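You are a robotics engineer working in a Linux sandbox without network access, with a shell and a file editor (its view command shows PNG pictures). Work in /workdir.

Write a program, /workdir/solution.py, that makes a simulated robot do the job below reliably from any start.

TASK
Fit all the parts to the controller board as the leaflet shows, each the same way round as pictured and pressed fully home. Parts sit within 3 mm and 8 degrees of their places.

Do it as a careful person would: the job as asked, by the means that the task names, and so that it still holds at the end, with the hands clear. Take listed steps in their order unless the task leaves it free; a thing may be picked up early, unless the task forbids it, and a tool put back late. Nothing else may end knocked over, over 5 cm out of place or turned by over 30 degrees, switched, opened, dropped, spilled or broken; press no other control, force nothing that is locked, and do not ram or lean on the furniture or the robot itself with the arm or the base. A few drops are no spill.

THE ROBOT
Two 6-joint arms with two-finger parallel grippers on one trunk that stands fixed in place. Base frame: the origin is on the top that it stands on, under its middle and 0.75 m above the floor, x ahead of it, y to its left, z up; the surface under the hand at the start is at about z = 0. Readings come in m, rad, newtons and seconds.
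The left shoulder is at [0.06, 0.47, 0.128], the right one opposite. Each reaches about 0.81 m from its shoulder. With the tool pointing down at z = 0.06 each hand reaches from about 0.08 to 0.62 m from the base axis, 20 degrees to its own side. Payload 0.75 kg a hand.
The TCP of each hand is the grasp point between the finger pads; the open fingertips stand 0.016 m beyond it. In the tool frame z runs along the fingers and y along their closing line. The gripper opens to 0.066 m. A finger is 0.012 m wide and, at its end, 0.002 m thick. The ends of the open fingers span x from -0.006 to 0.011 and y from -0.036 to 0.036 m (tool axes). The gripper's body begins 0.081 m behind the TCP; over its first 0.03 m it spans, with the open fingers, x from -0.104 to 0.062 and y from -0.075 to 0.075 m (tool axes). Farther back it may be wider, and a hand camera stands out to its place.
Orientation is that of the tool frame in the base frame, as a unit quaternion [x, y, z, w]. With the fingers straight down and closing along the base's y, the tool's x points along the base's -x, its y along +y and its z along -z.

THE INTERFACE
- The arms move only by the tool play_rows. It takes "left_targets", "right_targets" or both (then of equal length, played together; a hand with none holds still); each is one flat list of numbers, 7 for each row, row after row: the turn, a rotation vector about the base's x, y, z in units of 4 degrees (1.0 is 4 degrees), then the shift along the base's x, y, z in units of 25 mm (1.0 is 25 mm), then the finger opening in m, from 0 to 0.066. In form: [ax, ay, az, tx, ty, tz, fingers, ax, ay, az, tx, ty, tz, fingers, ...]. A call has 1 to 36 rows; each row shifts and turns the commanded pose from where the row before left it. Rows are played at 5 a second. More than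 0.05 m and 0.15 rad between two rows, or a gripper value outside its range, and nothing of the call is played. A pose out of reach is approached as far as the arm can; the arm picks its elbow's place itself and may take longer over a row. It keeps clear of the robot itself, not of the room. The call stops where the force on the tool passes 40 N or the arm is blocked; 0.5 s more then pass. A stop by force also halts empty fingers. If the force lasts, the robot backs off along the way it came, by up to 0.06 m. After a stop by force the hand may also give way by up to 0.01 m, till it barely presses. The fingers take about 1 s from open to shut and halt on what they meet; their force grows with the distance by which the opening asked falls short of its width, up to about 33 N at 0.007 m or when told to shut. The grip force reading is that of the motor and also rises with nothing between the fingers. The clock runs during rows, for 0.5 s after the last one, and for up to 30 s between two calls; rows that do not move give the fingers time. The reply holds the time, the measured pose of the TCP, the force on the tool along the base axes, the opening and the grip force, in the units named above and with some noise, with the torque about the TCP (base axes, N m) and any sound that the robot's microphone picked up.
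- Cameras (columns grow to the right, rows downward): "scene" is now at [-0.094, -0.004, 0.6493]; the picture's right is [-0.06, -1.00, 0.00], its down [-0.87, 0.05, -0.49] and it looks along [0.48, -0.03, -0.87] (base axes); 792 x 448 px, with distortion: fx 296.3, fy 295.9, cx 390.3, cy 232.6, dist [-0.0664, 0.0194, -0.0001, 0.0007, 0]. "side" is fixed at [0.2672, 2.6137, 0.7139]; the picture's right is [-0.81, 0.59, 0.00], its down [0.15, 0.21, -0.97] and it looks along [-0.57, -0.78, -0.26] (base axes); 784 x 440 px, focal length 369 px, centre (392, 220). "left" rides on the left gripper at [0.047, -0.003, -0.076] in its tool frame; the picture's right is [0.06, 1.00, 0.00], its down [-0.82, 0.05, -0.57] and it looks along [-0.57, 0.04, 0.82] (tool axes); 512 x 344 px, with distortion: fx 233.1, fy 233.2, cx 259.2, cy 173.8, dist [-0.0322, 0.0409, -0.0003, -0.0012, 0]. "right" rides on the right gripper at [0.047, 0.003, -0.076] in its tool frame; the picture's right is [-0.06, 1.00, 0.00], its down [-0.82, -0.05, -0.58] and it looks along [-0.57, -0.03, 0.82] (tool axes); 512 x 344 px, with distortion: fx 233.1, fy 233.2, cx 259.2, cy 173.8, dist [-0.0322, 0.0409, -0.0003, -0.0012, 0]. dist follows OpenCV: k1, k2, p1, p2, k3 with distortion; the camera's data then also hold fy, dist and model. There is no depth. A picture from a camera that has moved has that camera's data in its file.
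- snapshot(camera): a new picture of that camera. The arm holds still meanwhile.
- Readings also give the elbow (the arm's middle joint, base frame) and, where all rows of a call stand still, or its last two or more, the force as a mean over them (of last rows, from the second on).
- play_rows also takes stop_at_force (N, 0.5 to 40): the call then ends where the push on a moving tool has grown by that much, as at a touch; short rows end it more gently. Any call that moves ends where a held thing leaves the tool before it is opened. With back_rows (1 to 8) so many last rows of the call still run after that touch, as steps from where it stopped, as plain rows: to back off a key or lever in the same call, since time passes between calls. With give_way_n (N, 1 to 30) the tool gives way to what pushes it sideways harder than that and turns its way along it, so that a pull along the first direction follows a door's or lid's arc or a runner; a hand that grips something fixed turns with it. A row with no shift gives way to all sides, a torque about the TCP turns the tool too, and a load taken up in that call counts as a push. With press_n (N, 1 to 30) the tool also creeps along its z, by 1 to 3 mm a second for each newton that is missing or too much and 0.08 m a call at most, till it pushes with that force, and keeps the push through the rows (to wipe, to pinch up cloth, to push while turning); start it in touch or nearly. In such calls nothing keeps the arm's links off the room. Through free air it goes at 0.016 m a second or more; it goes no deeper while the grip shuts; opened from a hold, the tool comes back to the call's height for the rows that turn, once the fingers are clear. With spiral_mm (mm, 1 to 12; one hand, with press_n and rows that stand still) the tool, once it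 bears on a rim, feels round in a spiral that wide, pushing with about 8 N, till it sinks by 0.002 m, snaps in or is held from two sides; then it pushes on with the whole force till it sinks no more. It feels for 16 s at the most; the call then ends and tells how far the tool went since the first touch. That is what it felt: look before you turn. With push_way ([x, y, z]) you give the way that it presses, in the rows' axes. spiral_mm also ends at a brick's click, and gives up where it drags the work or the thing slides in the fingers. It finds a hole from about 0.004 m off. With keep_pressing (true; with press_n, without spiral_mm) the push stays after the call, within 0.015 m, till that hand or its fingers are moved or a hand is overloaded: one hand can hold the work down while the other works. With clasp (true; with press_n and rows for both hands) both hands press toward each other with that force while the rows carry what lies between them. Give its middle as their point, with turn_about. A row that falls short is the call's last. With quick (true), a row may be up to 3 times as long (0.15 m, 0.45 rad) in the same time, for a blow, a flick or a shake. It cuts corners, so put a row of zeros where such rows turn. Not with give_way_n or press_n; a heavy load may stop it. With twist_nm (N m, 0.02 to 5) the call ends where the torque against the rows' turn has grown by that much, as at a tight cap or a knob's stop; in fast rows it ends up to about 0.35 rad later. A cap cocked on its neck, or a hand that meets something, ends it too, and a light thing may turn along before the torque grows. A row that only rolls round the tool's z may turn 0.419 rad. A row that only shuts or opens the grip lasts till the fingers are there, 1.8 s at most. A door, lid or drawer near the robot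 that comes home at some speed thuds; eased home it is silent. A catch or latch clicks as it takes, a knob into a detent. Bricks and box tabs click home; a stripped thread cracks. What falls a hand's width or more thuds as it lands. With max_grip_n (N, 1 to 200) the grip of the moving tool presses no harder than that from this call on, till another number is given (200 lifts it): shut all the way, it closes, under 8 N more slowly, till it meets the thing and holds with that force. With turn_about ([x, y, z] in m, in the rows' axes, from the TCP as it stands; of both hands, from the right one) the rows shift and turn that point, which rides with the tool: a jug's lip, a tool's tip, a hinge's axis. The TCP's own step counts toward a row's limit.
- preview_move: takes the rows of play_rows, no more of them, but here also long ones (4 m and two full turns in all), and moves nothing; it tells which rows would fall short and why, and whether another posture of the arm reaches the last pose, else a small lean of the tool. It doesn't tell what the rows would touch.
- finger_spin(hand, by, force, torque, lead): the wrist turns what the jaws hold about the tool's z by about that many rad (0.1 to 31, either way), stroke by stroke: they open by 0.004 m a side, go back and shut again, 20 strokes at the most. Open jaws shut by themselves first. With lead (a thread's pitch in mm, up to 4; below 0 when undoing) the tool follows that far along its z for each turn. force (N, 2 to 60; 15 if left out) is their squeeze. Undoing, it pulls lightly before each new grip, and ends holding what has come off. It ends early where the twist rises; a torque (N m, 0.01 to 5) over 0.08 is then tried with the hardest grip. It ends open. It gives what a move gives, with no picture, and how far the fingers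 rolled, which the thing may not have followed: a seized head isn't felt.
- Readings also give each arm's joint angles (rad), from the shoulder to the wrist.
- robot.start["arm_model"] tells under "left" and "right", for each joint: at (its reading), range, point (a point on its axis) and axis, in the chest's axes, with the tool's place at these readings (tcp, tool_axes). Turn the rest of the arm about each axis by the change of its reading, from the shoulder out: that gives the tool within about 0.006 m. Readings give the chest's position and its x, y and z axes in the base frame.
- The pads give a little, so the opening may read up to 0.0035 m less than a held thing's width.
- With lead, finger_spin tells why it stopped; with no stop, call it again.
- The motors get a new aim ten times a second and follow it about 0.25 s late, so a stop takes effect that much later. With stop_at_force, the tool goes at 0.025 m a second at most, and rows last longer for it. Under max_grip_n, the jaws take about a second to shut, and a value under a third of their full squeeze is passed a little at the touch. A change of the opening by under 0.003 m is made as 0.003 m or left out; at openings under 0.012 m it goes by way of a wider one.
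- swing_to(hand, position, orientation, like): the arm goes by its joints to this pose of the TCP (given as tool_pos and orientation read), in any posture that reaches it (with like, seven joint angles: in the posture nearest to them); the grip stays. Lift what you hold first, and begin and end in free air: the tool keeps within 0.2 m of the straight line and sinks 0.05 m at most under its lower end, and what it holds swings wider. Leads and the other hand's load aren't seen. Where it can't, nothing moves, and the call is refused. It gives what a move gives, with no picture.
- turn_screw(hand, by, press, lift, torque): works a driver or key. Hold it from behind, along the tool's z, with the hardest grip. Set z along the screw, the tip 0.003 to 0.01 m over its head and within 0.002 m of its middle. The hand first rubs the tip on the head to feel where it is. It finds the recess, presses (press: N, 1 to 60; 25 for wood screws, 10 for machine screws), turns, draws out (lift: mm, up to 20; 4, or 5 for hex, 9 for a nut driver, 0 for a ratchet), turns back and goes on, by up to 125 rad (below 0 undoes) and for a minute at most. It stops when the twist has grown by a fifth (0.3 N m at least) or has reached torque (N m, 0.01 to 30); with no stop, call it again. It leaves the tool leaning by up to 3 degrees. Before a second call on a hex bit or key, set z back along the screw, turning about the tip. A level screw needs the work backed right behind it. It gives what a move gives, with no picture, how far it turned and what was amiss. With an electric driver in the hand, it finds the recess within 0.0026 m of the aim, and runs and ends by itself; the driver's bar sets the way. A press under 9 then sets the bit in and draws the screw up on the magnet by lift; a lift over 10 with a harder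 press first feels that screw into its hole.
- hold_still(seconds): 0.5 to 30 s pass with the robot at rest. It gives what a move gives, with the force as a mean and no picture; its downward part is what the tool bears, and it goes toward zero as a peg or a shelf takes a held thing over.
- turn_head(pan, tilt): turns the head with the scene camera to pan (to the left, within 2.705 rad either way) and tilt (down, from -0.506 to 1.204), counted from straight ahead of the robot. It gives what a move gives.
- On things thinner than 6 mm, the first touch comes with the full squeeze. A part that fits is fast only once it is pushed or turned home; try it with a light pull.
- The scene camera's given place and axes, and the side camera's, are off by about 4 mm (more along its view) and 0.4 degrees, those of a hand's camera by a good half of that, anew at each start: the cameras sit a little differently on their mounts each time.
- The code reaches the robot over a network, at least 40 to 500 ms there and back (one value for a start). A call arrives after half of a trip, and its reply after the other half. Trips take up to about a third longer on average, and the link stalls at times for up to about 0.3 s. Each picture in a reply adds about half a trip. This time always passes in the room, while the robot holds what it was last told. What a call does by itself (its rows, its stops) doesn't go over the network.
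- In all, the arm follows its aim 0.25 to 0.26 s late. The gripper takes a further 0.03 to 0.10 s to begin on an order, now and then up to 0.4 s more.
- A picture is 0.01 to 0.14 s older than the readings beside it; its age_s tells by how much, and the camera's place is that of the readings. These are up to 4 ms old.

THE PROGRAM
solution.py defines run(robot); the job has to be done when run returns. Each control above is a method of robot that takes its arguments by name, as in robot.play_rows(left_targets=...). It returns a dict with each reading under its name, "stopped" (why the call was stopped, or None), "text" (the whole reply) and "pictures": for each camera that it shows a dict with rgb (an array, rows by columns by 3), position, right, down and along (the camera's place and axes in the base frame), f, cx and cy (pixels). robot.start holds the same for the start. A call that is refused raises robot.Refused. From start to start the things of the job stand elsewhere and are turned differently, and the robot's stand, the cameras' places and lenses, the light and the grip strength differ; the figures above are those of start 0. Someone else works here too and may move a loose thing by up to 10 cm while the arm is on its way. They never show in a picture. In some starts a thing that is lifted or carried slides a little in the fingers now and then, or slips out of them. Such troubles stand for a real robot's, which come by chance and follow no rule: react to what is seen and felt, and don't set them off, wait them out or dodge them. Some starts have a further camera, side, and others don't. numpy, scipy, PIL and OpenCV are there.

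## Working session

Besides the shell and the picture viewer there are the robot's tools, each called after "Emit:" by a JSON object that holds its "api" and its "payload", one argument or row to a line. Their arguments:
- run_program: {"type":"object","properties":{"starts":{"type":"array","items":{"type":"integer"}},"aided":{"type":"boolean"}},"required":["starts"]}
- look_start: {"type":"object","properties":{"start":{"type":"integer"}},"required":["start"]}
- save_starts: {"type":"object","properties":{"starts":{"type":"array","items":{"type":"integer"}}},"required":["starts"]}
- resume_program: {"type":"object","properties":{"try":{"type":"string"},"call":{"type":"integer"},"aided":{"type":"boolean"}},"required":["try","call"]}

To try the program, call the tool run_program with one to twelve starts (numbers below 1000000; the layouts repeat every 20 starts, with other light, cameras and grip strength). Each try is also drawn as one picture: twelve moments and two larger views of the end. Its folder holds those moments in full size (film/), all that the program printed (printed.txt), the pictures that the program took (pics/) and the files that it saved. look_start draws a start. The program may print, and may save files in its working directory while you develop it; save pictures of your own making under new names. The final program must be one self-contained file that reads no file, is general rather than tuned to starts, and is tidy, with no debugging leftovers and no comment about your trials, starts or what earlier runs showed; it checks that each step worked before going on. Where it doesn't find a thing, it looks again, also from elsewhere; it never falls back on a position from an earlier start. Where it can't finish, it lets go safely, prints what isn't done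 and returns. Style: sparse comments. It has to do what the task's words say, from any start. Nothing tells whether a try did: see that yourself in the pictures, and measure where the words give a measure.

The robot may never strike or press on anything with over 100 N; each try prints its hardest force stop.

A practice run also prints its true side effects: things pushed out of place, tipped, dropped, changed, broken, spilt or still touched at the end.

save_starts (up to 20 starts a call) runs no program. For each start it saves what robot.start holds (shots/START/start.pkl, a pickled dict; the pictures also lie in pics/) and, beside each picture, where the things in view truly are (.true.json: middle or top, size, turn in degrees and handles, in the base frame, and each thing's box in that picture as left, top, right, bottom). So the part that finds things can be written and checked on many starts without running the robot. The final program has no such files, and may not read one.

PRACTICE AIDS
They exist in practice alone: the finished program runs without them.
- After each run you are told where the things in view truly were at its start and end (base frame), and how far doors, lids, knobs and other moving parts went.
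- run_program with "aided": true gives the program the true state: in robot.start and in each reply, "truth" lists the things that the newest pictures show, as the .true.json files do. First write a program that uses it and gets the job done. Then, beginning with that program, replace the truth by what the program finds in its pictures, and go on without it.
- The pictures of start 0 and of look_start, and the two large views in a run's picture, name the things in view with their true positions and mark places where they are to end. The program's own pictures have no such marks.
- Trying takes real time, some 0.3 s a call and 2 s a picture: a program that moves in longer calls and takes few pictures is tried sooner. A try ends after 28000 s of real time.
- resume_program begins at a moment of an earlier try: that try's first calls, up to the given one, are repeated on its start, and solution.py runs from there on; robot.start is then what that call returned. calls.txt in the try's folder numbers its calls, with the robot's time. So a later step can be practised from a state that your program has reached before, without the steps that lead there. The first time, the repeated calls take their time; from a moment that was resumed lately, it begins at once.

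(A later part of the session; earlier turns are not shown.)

```bash
cd /workdir && ls && ls src dev runs && wc -l src/*.py dev/*.py && cat src/a_geom.py src/b_shape.py src/c_model.py
```

```text
__pycache__
dev
pics
runs
shots
solution.py
src
start0
v
dev:
004_start5.pkl
004_start7.pkl
base0.py
board.pkl
dbg.py
devhead.py
exp_a.py
exp_ident.py
exp_survey.py
finger.pkl
fitboard.py
fitfinger.py
fitparts.py
kin0.py
lib.py
mk.sh
mont.py
part_blue.pkl
part_driver.pkl
part_power.pkl
part_processor.pkl
part_red.pkl
part_relay.pkl
part_terminal.pkl
sfm.py
sfm1.pkl
sfm2.pkl
sfm3.pkl
t1.py
t10.py
t11.py
t12.py
t13.py
t14.py
t15.py
t16.py
t2.py
t3.py
t4.py
t5.py
t6.py
t7.py
t8.py
t9.py

runs:
002_start0
003_start1
003_start5
003_start6
004_start5
004_start7
005_start6
006_start6
007_start6
008_start5
008_start7
009_start5
010_start0
010_start1
010_start10
010_start2
010_start3
010_start4
010_start8
010_start9

src:
a_geom.py
b_shape.py
c_model.py
d_view.py
e_fit.py
f_arm.py
   72 src/a_geom.py
   73 src/b_shape.py
   90 src/c_model.py
  197 src/d_view.py
   94 src/e_fit.py
  256 src/f_arm.py
   34 dev/base0.py
    4 dev/dbg.py
   58 dev/devhead.py
   25 dev/exp_a.py
   16 dev/exp_ident.py
   14 dev/exp_survey.py
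   66 dev/fitboard.py
   45 dev/fitfinger.py
   77 dev/fitparts.py
   29 dev/kin0.py
   53 dev/lib.py
   16 dev/mont.py
   20 dev/sfm.py
   26 dev/t1.py
   24 dev/t10.py
   13 dev/t11.py
    6 dev/t12.py
   15 dev/t13.py
   12 dev/t14.py
    9 dev/t15.py
    8 dev/t16.py
   42 dev/t2.py
   36 dev/t3.py
   25 dev/t4.py
   24 dev/t5.py
   16 dev/t6.py
   43 dev/t7.py
    8 dev/t8.py
   27 dev/t9.py
 1573 total
import cv2
import numpy as np
from scipy.spatial.transform import Rotation

DEG = np.pi / 180
EX, EY, EZ = np.eye(3)


# ---------------------------------------------------------------- poses (4 x 4, millimetres)

def pose(R=None, t=None):
    T = np.eye(4)
    if R is not None:
        T[:3, :3] = R
    if t is not None:
        T[:3, 3] = t
    return T


def turn(w):
    return cv2.Rodrigues(np.asarray(w, float))[0]


def rot(axis, degrees):
    return pose(turn(axis * degrees * DEG))


def shift(x=0.0, y=0.0, z=0.0):
    return pose(t=(x, y, z))


def inv(T):
    return pose(T[:3, :3].T, -T[:3, :3].T @ T[:3, 3])


def apply(T, P):
    return np.asarray(P, float) @ T[:3, :3].T + T[:3, 3]


def rotvec(R):
    return Rotation.from_matrix(R[:3, :3]).as_rotvec()


def gap(A, B):
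    """Turn (fixed axes) and shift that lead from pose B to pose A."""
    return np.r_[rotvec(A[:3, :3] @ B[:3, :3].T), A[:3, 3] - B[:3, 3]]


def nudge(T, d):
    return pose(turn(d[:3]) @ T[:3, :3], T[:3, 3] + d[3:])


def lifted(T, dz):
    return shift(z=dz) @ T


def unit(v):
    return v / (np.linalg.norm(v, axis=-1, keepdims=True) + 1e-12)


def norm(v):
    return float(np.linalg.norm(v))


def wrap(degrees):
    return (degrees + 180) % 360 - 180


def heading(v):
    return np.arctan2(v[1], v[0]) / DEG


# ---------------------------------------------------------------- shapes

COLOURS = dict(
    table=(200, 188, 168), mat=(70, 122, 168), pcb=(45, 125, 62), black=(54, 52, 52),
    hole=(14, 14, 14), silk=(225, 228, 220), metal=(185, 182, 182), gold=(165, 135, 80),
    red=(200, 45, 45), orange=(225, 135, 45), green=(70, 165, 80), pit=(20, 60, 28),
    grey=(150, 150, 152), shadow=(55, 55, 55), navy=(42, 72, 150), blue=(45, 115, 205),
    finger=(28, 28, 26))
MATERIAL = {name: i for i, name in enumerate(COLOURS)}
PALETTE = np.array(list(COLOURS.values()), np.float32)
FACES = np.array([EX, -EX, EY, -EY, EZ, -EZ])
CORNERS = np.array([(x, y, z) for x in (-1, 1) for y in (-1, 1) for z in (-1, 1)], float)


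def box(colour, x, y, sx, sy, z0, z1, is_round=False):
    return (x, y, (z0 + z1) / 2, sx / 2, sy / 2, (z1 - z0) / 2, MATERIAL[colour], is_round)


def rod(colour, x, y, diameter, z0, z1):
    return box(colour, x, y, diameter, diameter, z0, z1, True)


def mark(colour, x, y, sx, sy, z):
    return box(colour, x, y, sx, sy, z, z + 0.04)


class Shape:
    """Upright boxes and rods, with points along their edges."""

    def __init__(self, solids, spacing, like=None):
        s = np.array(solids, float)
        self.mid, self.half = s[:, :3], s[:, 3:6]
        self.material, self.round = s[:, 6].astype(int), s[:, 7] > 0
        self.corners = self.mid[:, None] + self.half[:, None] * CORNERS
        self.low, self.high = self.corners.min((0, 1)), self.corners.max((0, 1))
        self.centre, self.size = (self.low + self.high) / 2, self.high - self.low
        self.spots = like.spots if like else self.edge_spots(spacing)
        self.owner = self.spots[:, 0].astype(int)
        self.points = self.mid[self.owner] + self.half[self.owner] * self.spots[:, 1:4]
        self.tangents = self.spots[:, 4:]

    def edge_spots(self, spacing):
        spots = []
        for i, half in enumerate(self.half):
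            if self.round[i]:
                for a in np.linspace(0, 2 * np.pi, max(6, int(6.3 * half[0] / spacing)), False):
                    spots += [(i, np.cos(a), np.sin(a), z, -np.sin(a), np.cos(a), 0) for z in (-1, 1)]
                continue
            for k in np.flatnonzero(half > 0.9):
                a, b = (k + 1) % 3, (k + 2) % 3
                n = max(1, round(2 * half[k] / (spacing * max(1, half[k] / 25) ** 0.4)))
                for u in (-1, 1)[int(half[a] < 0.5):]:
                    for v in (-1, 1)[int(half[b] < 0.5):]:
                        for t in (np.arange(n) + 0.5) / n * 2 - 1:
                            p = np.zeros(3)
                            p[[k, a, b]] = t, u * (half[a] >= 0.5), v * (half[b] >= 0.5)
                            spots.append((i, *p, *np.eye(3)[k]))
        return np.array(spots)

    def edges(self, eye):
        """Edge points, their directions and their solids, as seen from a point."""
        P, T, owner = [self.points], [self.tangents], [self.owner]
        for i in np.flatnonzero(self.round & (self.half[:, 2] > 2)):
            d, r = eye[:2] - self.mid[i, :2], self.half[i, 0]
            if norm(d) > 1.1 * r:
                for a in np.arctan2(d[1], d[0]) + np.arccos(r / norm(d)) * np.array([-1, 1]):
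                    z = np.linspace(-0.8, 0.8, 6)[:, None] * self.half[i, 2] * EZ
                    P.append(self.mid[i] + r * np.array([np.cos(a), np.sin(a), 0]) + z)
                    T.append(np.tile(EZ, (6, 1)))
                    owner.append(np.full(6, i))
        return np.vstack(P), np.vstack(T), np.concatenate(owner)


# ---------------------------------------------------------------- the kit
# Everything is reckoned in the board's frame: x to the right, y away from the robot, z up
# from the table. A part's own frame has its origin where it meets the top of its socket.

MAT, PCB = 6.0, 22.4
SOCKETS = dict(  # colour, length, width, height, openings (y, length, width)
    processor=("black", 44.0, 20.6, 8.4, [(-7.62, 38.0, 1.2), (7.62, 38.0, 1.2)]),
    driver=("black", 23.0, 18.0, 8.4, [(-6.35, 19.0, 1.2), (6.35, 19.0, 1.2)]),
    relay=("black", 21.6, 18.0, 10.0, [(-4, 12.6, 1.3), (4, 12.6, 1.3)]),
    fuse=("black", 22.0, 7.5, 9.0, [(0, 15.0, 1.3)]),
    terminal=("green", 23.6, 10.0, 10.0, [(0, 20.0, 6.3)]),
    power=("grey", 13.6, 10.0, 10.0, [(0, 9.9, 6.3)]))
PLACES = [  # in the leaflet's order
    ("processor", -55, 0), ("driver", -62, 43.1), ("driver", -20, 43.1), ("driver", 22, 43.1),
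    ("relay", 66, 43.1), ("relay", 66, 0), ("red fuse", -5, 0), ("blue fuse", 30, 0),
    ("terminal", -66, -42.1), ("terminal", -28, -42.1), ("terminal", 10, -42.1),
    ("power", 42, -42.1), ("knob", 72.1, -42.1)]
HOLDERS = [
    ("processor", -171, 63.5), ("driver", -171, 9.2), ("driver", -171, -45.1),
    ("fuse", -233.4, 63.5), ("fuse", -233.4, 9.2), ("driver", -233.4, -45.1),
    ("relay", 171, 63.5), ("terminal", 171, 9.2), ("terminal", 171, -45.1),
    ("relay", 233.4, 63.5), ("terminal", 233.4, 9.2), ("power", 233.4, -45.1)]


def kit_solids():
    solids = [box("table", 0, 0, 3000, 3000, -9, 0), box("mat", 0, 0.9, 580, 210, 0, MAT)]
    for name, x, y in HOLDERS:
        _, sx, sy, _, openings = SOCKETS[name]
        solids.append(box("black", x, y, sx + 4, sy + 4, MAT, MAT + 9.8))
        solids += [mark("hole", x, y + dy, a + 0.5, b + 0.5, MAT + 9.8) for dy, a, b in openings]
    return solids + [rod("metal", 275 * a, 0.9 + 90 * b, 9, MAT, MAT + 0.5) for a in (-1, 1) for b in (-1, 1)]


def board_solids():
    solids = [box("metal", 0, 0.9, 199, 139, MAT, 13.3), box("pcb", 0, 0.9, 180.2, 122.1, PCB - 1.6, PCB),
              box("metal", 72.1, -42.1, 12, 12, PCB, PCB + 6), rod("metal", 72.1, -42.1, 5.7, PCB + 6, 38.8)]
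    for name, x, y in PLACES[:-1]:
        colour, sx, sy, height, openings = SOCKETS[name.split()[-1]]
        inside = dict(black="hole", green="pit", grey="shadow")[colour]
        solids.append(box(colour, x, y, sx, sy, PCB, PCB + height))
        if name not in ("processor", "driver"):
            solids += [mark(inside, x, y + dy, a, b, PCB + height) for dy, a, b in openings]
        for s in (-1, 1):
            solids += [mark("silk", x + s * (sx / 2 + 1), y, 0.6, sy + 2, PCB),
                       mark("silk", x, y + s * (sy / 2 + 1), sx + 2, 0.6, PCB)]
    for x in (-41, 1, 44):
        solids += [rod("black", x, 20.1, 6.3, PCB, PCB + 7), rod("metal", x, 20.1, 5.3, PCB + 7, PCB + 7.1)]
    return solids + [rod("metal", 85.2 * a, 0.9 + 56.1 * b, 5, PCB, PCB + 1.9) for a in (-1, 1) for b in (-1, 1)]


KIT, BOARD = Shape(kit_solids(), 4), Shape(board_solids(), 4)


# ---------------------------------------------------------------- the parts

def headers(count, y):
    pins = (np.arange(count) - (count - 1) / 2) * 2.54
    return ([box("black", 0, s * y, count * 2.54 - 0.2, 2.4, 0, 2.4) for s in (-1, 1)]
            + [box("gold", x, s * y, 0.7, 0.7, -6, 0) for s in (-1, 1) for x in pins])


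def fuse(colour):
    return ([box(colour, 0, 0, 18.6, 3.9, 0, 10.5), box(colour, 0, 0, 19, 4.75, 10.5, 12.4)]
            + [box("metal", x, 0, 5.2, 0.7, -6.5, 0) for x in (-4.6, 4.6)])


def plug(colour, poles):
    xs = (np.arange(poles) - (poles - 1) / 2) * 5.08
    return ([box(colour, 0, 0, poles * 5.08 + 0.8, 13.5, 0, 13.95), box(colour, 0, 0, poles * 5.08 - 1.2, 5.2, -7.45, 0)]
            + [mark("hole", x, 0, 3, 4.6, 13.95) for x in xs]
            + [box("metal", x, -6.85, 2.8, 0.2, 8.2, 11) for x in xs])


SOLIDS = {
    "processor": [box("navy", 0, 0, 44, 18.4, 2.4, 4), box("metal", 5.6, 0, 19.9, 15.8, 4, 9.35),
                  box("metal", -18, 0, 6.3, 8, 4, 7.4), box("silk", -9.5, 0, 4, 5.9, 4, 6.3)] + headers(15, 7.62),
    "driver": [box("red", 0, 0, 20.2, 15, 2.4, 4), box("red", 2.4, 0, 14, 12.8, 4, 17.05),
               box("metal", -7.45, 0, 4.5, 8.8, 4, 8.35)] + headers(8, 6.35),
    "relay": [box("orange", 0, 0, 19.9, 15.45, 0, 23.9)]
    + [box("metal", x, y, 4.85, 0.8, -8.1, 0) for x in (-3.62, 3.62) for y in (-4, 4)],
    "red fuse": fuse("red"), "blue fuse": fuse("blue"), "terminal": plug("green", 4), "power": plug("grey", 2),
    "knob": [rod("black", 0, 0, 17, 0, 15.5), rod("metal", 0, 0, 12, 15.5, 16)]}
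SHAPES = {name: Shape(solids, 1.5) for name, solids in SOLIDS.items()}


def seat(place):
    name, x, y = place
    return shift(x, y, 29.0 if name == "knob" else PCB + SOCKETS[name.split()[-1]][3])
```

```bash
cd /workdir && cat src/d_view.py src/e_fit.py
```

```text
# ---------------------------------------------------------------- seeing

class View:
    """An undistorted picture and the pose T of the camera that took it."""
    maps = {}

    def __init__(self, picture):
        rgb = np.ascontiguousarray(picture["rgb"], np.float32)
        self.h, self.w = rgb.shape[:2]
        self.f = np.array([picture["f"], picture.get("fy", picture["f"])], float)
        self.c = np.array([picture["cx"], picture["cy"]], float)
        dist = np.array(picture.get("dist", np.zeros(5)), float)
        key = (*self.f, *self.c, *dist)
        if key not in self.maps:
            K = np.array([[self.f[0], 0, self.c[0]], [0, self.f[1], self.c[1]], [0, 0, 1]])
            u, v = cv2.initUndistortRectifyMap(K, dist, None, K, (self.w, self.h), cv2.CV_32FC1)
            inside = (u > 1) & (v > 1) & (u < self.w - 2) & (v < self.h - 2)
            inside[[0, -1]] = inside[:, [0, -1]] = False
            self.maps[key] = u, v, inside
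        u, v, inside = self.maps[key]
        self.rgb = cv2.remap(rgb, u, v, cv2.INTER_CUBIC, borderMode=cv2.BORDER_REPLICATE).clip(0, 255)
        self.clear = inside.astype(np.uint8)
        U, _, V = np.linalg.svd(np.array([picture[k] for k in ("right", "down", "along")], float).T)
        self.read = pose(U @ V, 1000 * np.array(picture["position"], float))
        self.T = self.read

    def pixel(self, local):
        return local[..., :2] / np.maximum(local[..., 2:], 1.0) * self.f + self.c

    def project(self, P):
        return self.pixel(apply(inv(self.T), P))

    def rays(self, uv):
        return np.concatenate([(uv - self.c) / self.f, np.ones(uv.shape[:-1] + (1,))], -1)

    def ground(self, uv, z):
        d = self.rays(np.asarray(uv, float)) @ self.T[:3, :3].T
        return self.T[:3, 3] + d * ((z - self.T[2, 3]) / np.minimum(d[..., 2:], -1e-3))

    def sample(self, uv, image=None, mode=cv2.INTER_LINEAR):
        uv = np.ascontiguousarray(uv, np.float32)
        out = cv2.remap(self.rgb if image is None else image, uv[None] if uv.ndim == 2 else uv, None, mode)
        return out[0] if uv.ndim == 2 else out

    def shows(self, uv):
        return self.sample(uv, self.clear, cv2.INTER_NEAREST) > 0


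class Hits:
    """What the rays through pixels uv meet first among bodies, a list of (shape, pose)."""

    def __init__(self, view, bodies, uv):
        size = uv.shape[:-1]
        uv = uv.reshape(-1, 2)
        n = len(uv)
        rays = view.rays(uv).T.astype(np.float32)
        depth = np.full(n, np.inf, np.float32)
        body, solid, face = np.full(n, -1), np.full(n, -1), np.full(n, 4)
        material, up = np.zeros(n, int), np.ones(n, np.float32)
        order = np.argsort(uv[:, 0], kind="stable")
        us, vs = uv[order].T
        for b, (shape, T) in enumerate(bodies):
            M = inv(T) @ view.T
            corners = apply(inv(M), shape.corners)
            px = view.pixel(corners)
            low, high = px.min(1), px.max(1)
            cut = corners[..., 2].min(1) < 1
            low[cut], high[cut] = -1e9, 1e9
            first, last = np.searchsorted(us, low[:, 0]), np.searchsorted(us, high[:, 0])
            todo = np.flatnonzero((last > first) & (corners[..., 2].max(1) > 1))
            if not len(todo):
                continue
            D = M[:3, :3].astype(np.float32) @ rays + np.float32(1e-9)
            ups = FACES @ T[2, :3]
            for i in todo:
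                v = vs[first[i]:last[i]]
                k = order[first[i]:last[i]][(v >= low[i, 1]) & (v <= high[i, 1])]
                if not len(k):
                    continue
                d = D[:, k]
                o = (M[:3, 3] - shape.mid[i]).astype(np.float32)[:, None]
                middle, reach = -o / d, shape.half[i].astype(np.float32)[:, None] / np.abs(d)
                if shape.round[i]:
                    a = d[0] ** 2 + d[1] ** 2
                    middle[:2] = -(o[0] * d[0] + o[1] * d[1]) / a
                    root = middle[0] ** 2 - (o[0] ** 2 + o[1] ** 2 - shape.half[i, 0] ** 2) / a
                    reach[:2] = np.sign(root) * np.sqrt(np.abs(root))
                enter = middle - reach
                near = enter.max(0)
                hit = (near < (middle + reach).min(0)) & (near > 0) & (near < depth[k])
                k, axis = k[hit], enter[:, hit].argmax(0)
                side = 2 * axis + (D[axis, k] > 0)
                if shape.round[i]:
                    side[axis < 2] = 0
                depth[k], body[k], solid[k], face[k] = near[hit], b, i, side
                material[k], up[k] = shape.material[i], ups[side]
        self.depth, self.body, self.solid, self.face, self.material, self.up = (
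            a.reshape(size) for a in (depth, body, solid, face, material, up))

    def colours(self):
        return PALETTE[self.material] * (0.58 + 0.3 * self.up + 0.12 * self.up ** 2)[..., None]


ACROSS = np.arange(-4.25, 4.3, 0.5)
TAPS = np.arange(-3, 3.1, 1.0)
TAPER = np.exp(-0.5 * (TAPS / 2.2) ** 2)


class Edges:
    """The visible edges of some of the bodies, each with the colours expected across it."""

    def __init__(self, view, bodies, chosen, learn=False, most=900):
        self.view = view
        parts = []
        for b in chosen:
            shape, T = bodies[b]
            P, tangent, owner = shape.edges(apply(inv(T), view.T[:3, 3]))
            parts.append((apply(T, P), tangent @ T[:3, :3].T, np.full(len(P), b), owner, np.arange(len(P))))
        P, tangent, body, owner, index = map(np.concatenate, zip(*parts))
        uv, depth = view.project(P), apply(inv(view.T), P)[:, 2]
        along = (view.project(P + 0.1 * tangent) - uv) * depth[:, None] / (0.1 * view.f[0])
        normal = unit(along) @ [[0, 1], [-1, 0]]
        k = np.flatnonzero((depth > 20) & (np.linalg.norm(along, axis=1) > 0.3)
                           & view.shows(uv + 4 * normal) & view.shows(uv - 4 * normal))
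        if len(k):
            h = Hits(view, bodies, uv[k, None] + normal[k, None] * np.array([[-0.25], [0.25]]))
            own = (h.body == body[k, None]) & (h.solid == owner[k, None])
            own &= np.abs(h.depth - depth[k, None]) < 0.9 + 0.006 * depth[k, None]
            k = k[own.any(1)]
        if len(k) > most:
            k = k[np.linspace(0, len(k) - 1, most).astype(int)]
        self.count = len(k)
        self.P, self.normal, self.body, self.index = P[k], normal[k], body[k], index[k]
        self.tangent, self.owner = tangent[k], owner[k]
        if not self.count:
            return
        across = uv[k, None] + normal[k, None] * ACROSS[:, None]
        h = Hits(view, bodies, across)
        colours = h.colours()
        if learn:
            colours = self.learn(h, colours, view.sample(across), view.shows(across))
        x = (TAPS[:, None] - (ACROSS[1:] + ACROSS[:-1]) / 2) / 0.95
        self.pattern = np.einsum("tk,nkc->ntc", np.exp(-0.5 * x * x) * 0.42, np.diff(colours, axis=1))
        self.pattern *= TAPER[:, None]
        self.contrast = np.linalg.norm(self.pattern, axis=(1, 2))
        self.pattern /= self.contrast[:, None, None] + 1e-6

    @staticmethod
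    def learn(hits, colours, seen, shown):
        """Replace nominal colours by those that the picture has inside each kind of face."""
        kind = ((hits.body + 1) * len(PALETTE) + hits.material) * 6 + hits.face
        inner = shown.copy()
        for s in (1, 2, 3):
            inner[:, s:] &= kind[:, s:] == kind[:, :-s]
            inner[:, :-s] &= kind[:, s:] == kind[:, :-s]
        if not inner.any():
            return colours
        colours = colours * np.median((seen[inner] + 8) / (colours[inner] + 8), axis=0)
        for k in np.unique(kind[inner]):
            found = seen[inner & (kind == k)]
            trust = len(found) / (len(found) + 4)
            colours[kind == k] += trust * (np.median(found, axis=0) - colours[kind == k])
        return colours

    def responses(self, P, reach):
        """How well the picture fits each pattern at whole-pixel offsets along the normal."""
        uv = self.view.project(P)
        steps = np.arange(-reach - 3.5, reach + 3.6)
        line = uv[:, None] + self.normal[:, None] * steps[:, None]
        side = (self.normal @ [[0, 1], [-1, 0]])[:, None]
        seen = sum(self.view.sample(line + s * side) for s in (-1, 0, 1)) / 3
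        shown = self.view.shows(line)
        slope = np.diff(seen, axis=1) * (shown[:, 1:] & shown[:, :-1])[..., None]
        window = np.lib.stride_tricks.sliding_window_view(slope, len(TAPS), axis=1) * TAPER
        dot = np.einsum("nsct,ntc->ns", window, self.pattern)
        power = np.einsum("nsct,nsct->ns", window, window)
        return uv, dot / np.sqrt(power + 25), np.sqrt(power)

    def match(self, P, reach):
        """For each edge point: where along its normal the picture has it, and how surely."""
        uv, fit, strength = self.responses(P, reach + 1)
        offset = np.arange(-reach, reach + 1)
        mid, before, after = fit[:, 1:-1], fit[:, :-2], fit[:, 2:]
        sure = (mid.clip(0.45) - 0.45) / 0.55 * strength[:, 1:-1] / (strength[:, 1:-1] + 10)
        sure *= (mid >= before) & (mid > after) & (self.contrast > 4)[:, None]
        n, k = np.arange(len(P)), (sure * np.exp(-(offset / (reach + 0.5)) ** 2)).argmax(1)
        fine = 0.5 * (before - after)[n, k] / np.minimum((before + after - 2 * mid)[n, k], -1e-4)
        return np.sum(uv * self.normal, 1) + offset[k] + fine.clip(-0.5, 0.5), sure[n, k]

    def slopes(self, P):
        """Pixels along each normal for a millimetre of motion of its point."""
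        view = self.view
        c = apply(inv(view.T), P)
        n = self.normal * view.f / c[:, 2:]
        return np.c_[n, -np.sum(n * c[:, :2], 1) / c[:, 2]] @ view.T[:3, :3].T


# ---------------------------------------------------------------- fitting poses to pictures

def stiffness(degrees, millimetres, axes=np.eye(3)):
    """How firmly a pose is believed, given its spread about and along some axes."""
    A = np.kron(np.eye(2), axes)
    return A @ np.diag(np.r_[np.ones(3) * degrees * DEG, np.ones(3) * millimetres] ** -2.0) @ A.T


class Fit:
    """Moves the frame T, and some bodies with it, till their edges lie on those in the views."""

    def __init__(self, views, bodies, chosen, T, prior, reaches, belief=None, most=700):
        belief = T if belief is None else belief
        rides = {b: inv(T) @ bodies[b][1] for b in chosen}
        moved = np.inf
        for step, reach in enumerate(reaches):
            if moved > 1.5:
                now = [(shape, T @ rides[b] if b in rides else P) for b, (shape, P) in enumerate(bodies)]
                edges = [Edges(v, now, chosen, learn=step > 0, most=most) for v in views]
                edges = [(E, apply(inv(T), E.P)) for E in edges if E.count > 3]
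                moved = np.inf if step == 0 else 0
            rows = [(np.zeros((0, 6)), np.zeros(0), np.zeros(0), np.zeros(0))]
            for E, local in edges:
                P = apply(T, local)
                found, sure = E.match(P, reach)
                s = E.slopes(P)
                rows.append((np.c_[np.cross(P - T[:3, 3], s), s], found - np.sum(E.view.project(P) * E.normal, 1),
                             sure, np.minimum(E.contrast / 20, 1)))
            J, miss, sure, plain = map(np.concatenate, zip(*rows))
            d, off = np.zeros(6), gap(belief, T)
            for width in (0.8 * reach, 0.5 * reach, 0.3 * reach):
                w = sure / (1 + ((miss - J @ d) / width) ** 2) ** 2
                self.information = J.T @ (J * w[:, None]) / (0.25 * reach) ** 2
                d = np.linalg.solve(self.information + prior, J.T @ (w * miss) / (0.25 * reach) ** 2 + prior @ off)
            T = nudge(T, d)
            moved += np.abs(J @ d).max(initial=0)
        self.T, self.count = T, len(miss)
        self.support = float(np.sum(sure * np.exp(-(miss - J @ d) ** 2)))
        self.quality = self.support / (plain.sum() + 3)


def best_shift(edges, reach):
    """The shift in pixels that lays most edges on the picture's."""
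    _, fit, strength = edges.responses(edges.P, 2 * reach)
    good = ((fit.clip(0.45) - 0.45) * strength / (strength + 10)).astype(np.float32)
    good = cv2.GaussianBlur(good, (9, 1), 0.7 + reach / 15)
    shifts = np.mgrid[-reach:reach + 1, -reach:reach + 1].reshape(2, -1)
    k = np.rint(edges.normal @ shifts).astype(int) + 2 * reach
    votes = np.take_along_axis(good, k, 1).sum(0) * (1 - 0.1 * np.sum(shifts ** 2, 0) / reach ** 2)
    return shifts[:, votes.argmax()]


def locate(view, bodies, chosen, tool, prior, search=0):
    """Correct the camera's pose by bodies of known place; the fit's pose is that of the tool."""
    mount, belief = inv(tool) @ view.T, tool
    if search:
        edges = Edges(view, bodies, chosen, most=400)
        if edges.count > 20:
            du, dv = best_shift(edges, search) / view.f
            view.T = view.T @ pose(turn([dv, -du, 0]))
            tool = view.T @ inv(mount)
    reaches = (8, 6, 4, 3, 2, 2) if search > 8 else (4, 3, 2, 2)
    fit = Fit([view], bodies, chosen, tool, prior, reaches, tool @ inv(belief) @ tool)
    fit.T = tool @ inv(fit.T) @ tool
    view.T = fit.T @ mount
    return fit


def find_kit(view):
    """The flat motion that brings the kit, as this view has it, to the origin."""
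    cell = 5.0
    X, Y = np.meshgrid(np.arange(-600, 600, cell), np.arange(-600, 600, cell))
    local = apply(inv(view.T), np.stack([X, Y, np.full_like(X, 16)], -1))
    uv = view.pixel(local)
    shown = view.shows(uv) & (local[..., 2] > 20)
    r, g, b = np.log(view.sample(uv) + 10).transpose(2, 0, 1)
    blue = shown & (b - r > 0.3) & (b > g)
    green = shown & (g - r > 0.25) & (g - b > 0.15)
    plain = shown & ~blue & ~green
    best = (-np.inf, None)
    u, v = np.meshgrid(np.arange(-70, 71) * cell, np.arange(-70, 71) * cell)
    for yaw in range(-30, 31, 3):
        x, y = np.abs(apply(rot(EZ, -yaw), np.stack([u, v, u], -1))[..., :2]).transpose(2, 0, 1)
        board, plate = (x < 90) & (y < 61), (x < 100) & (y < 70)
        mat, rim = (x < 290) & (y < 105), (x < 320) & (y < 135)
        mat, rim = 1.0 * (mat & ~plate), 1.0 * (rim & ~mat)
        score = sum(cv2.filter2D(found.astype(np.float32), -1, weights.astype(np.float32), borderType=0)
                    for found, weights in ((blue, mat - rim - board), (green, 3 * board - 2 * mat), (plain, -mat)))
        k = score.argmax()
        if score.flat[k] > best[0]:
            best = score.flat[k], rot(EZ, -yaw) @ shift(-X.flat[k], -Y.flat[k])
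    return best[1]
```

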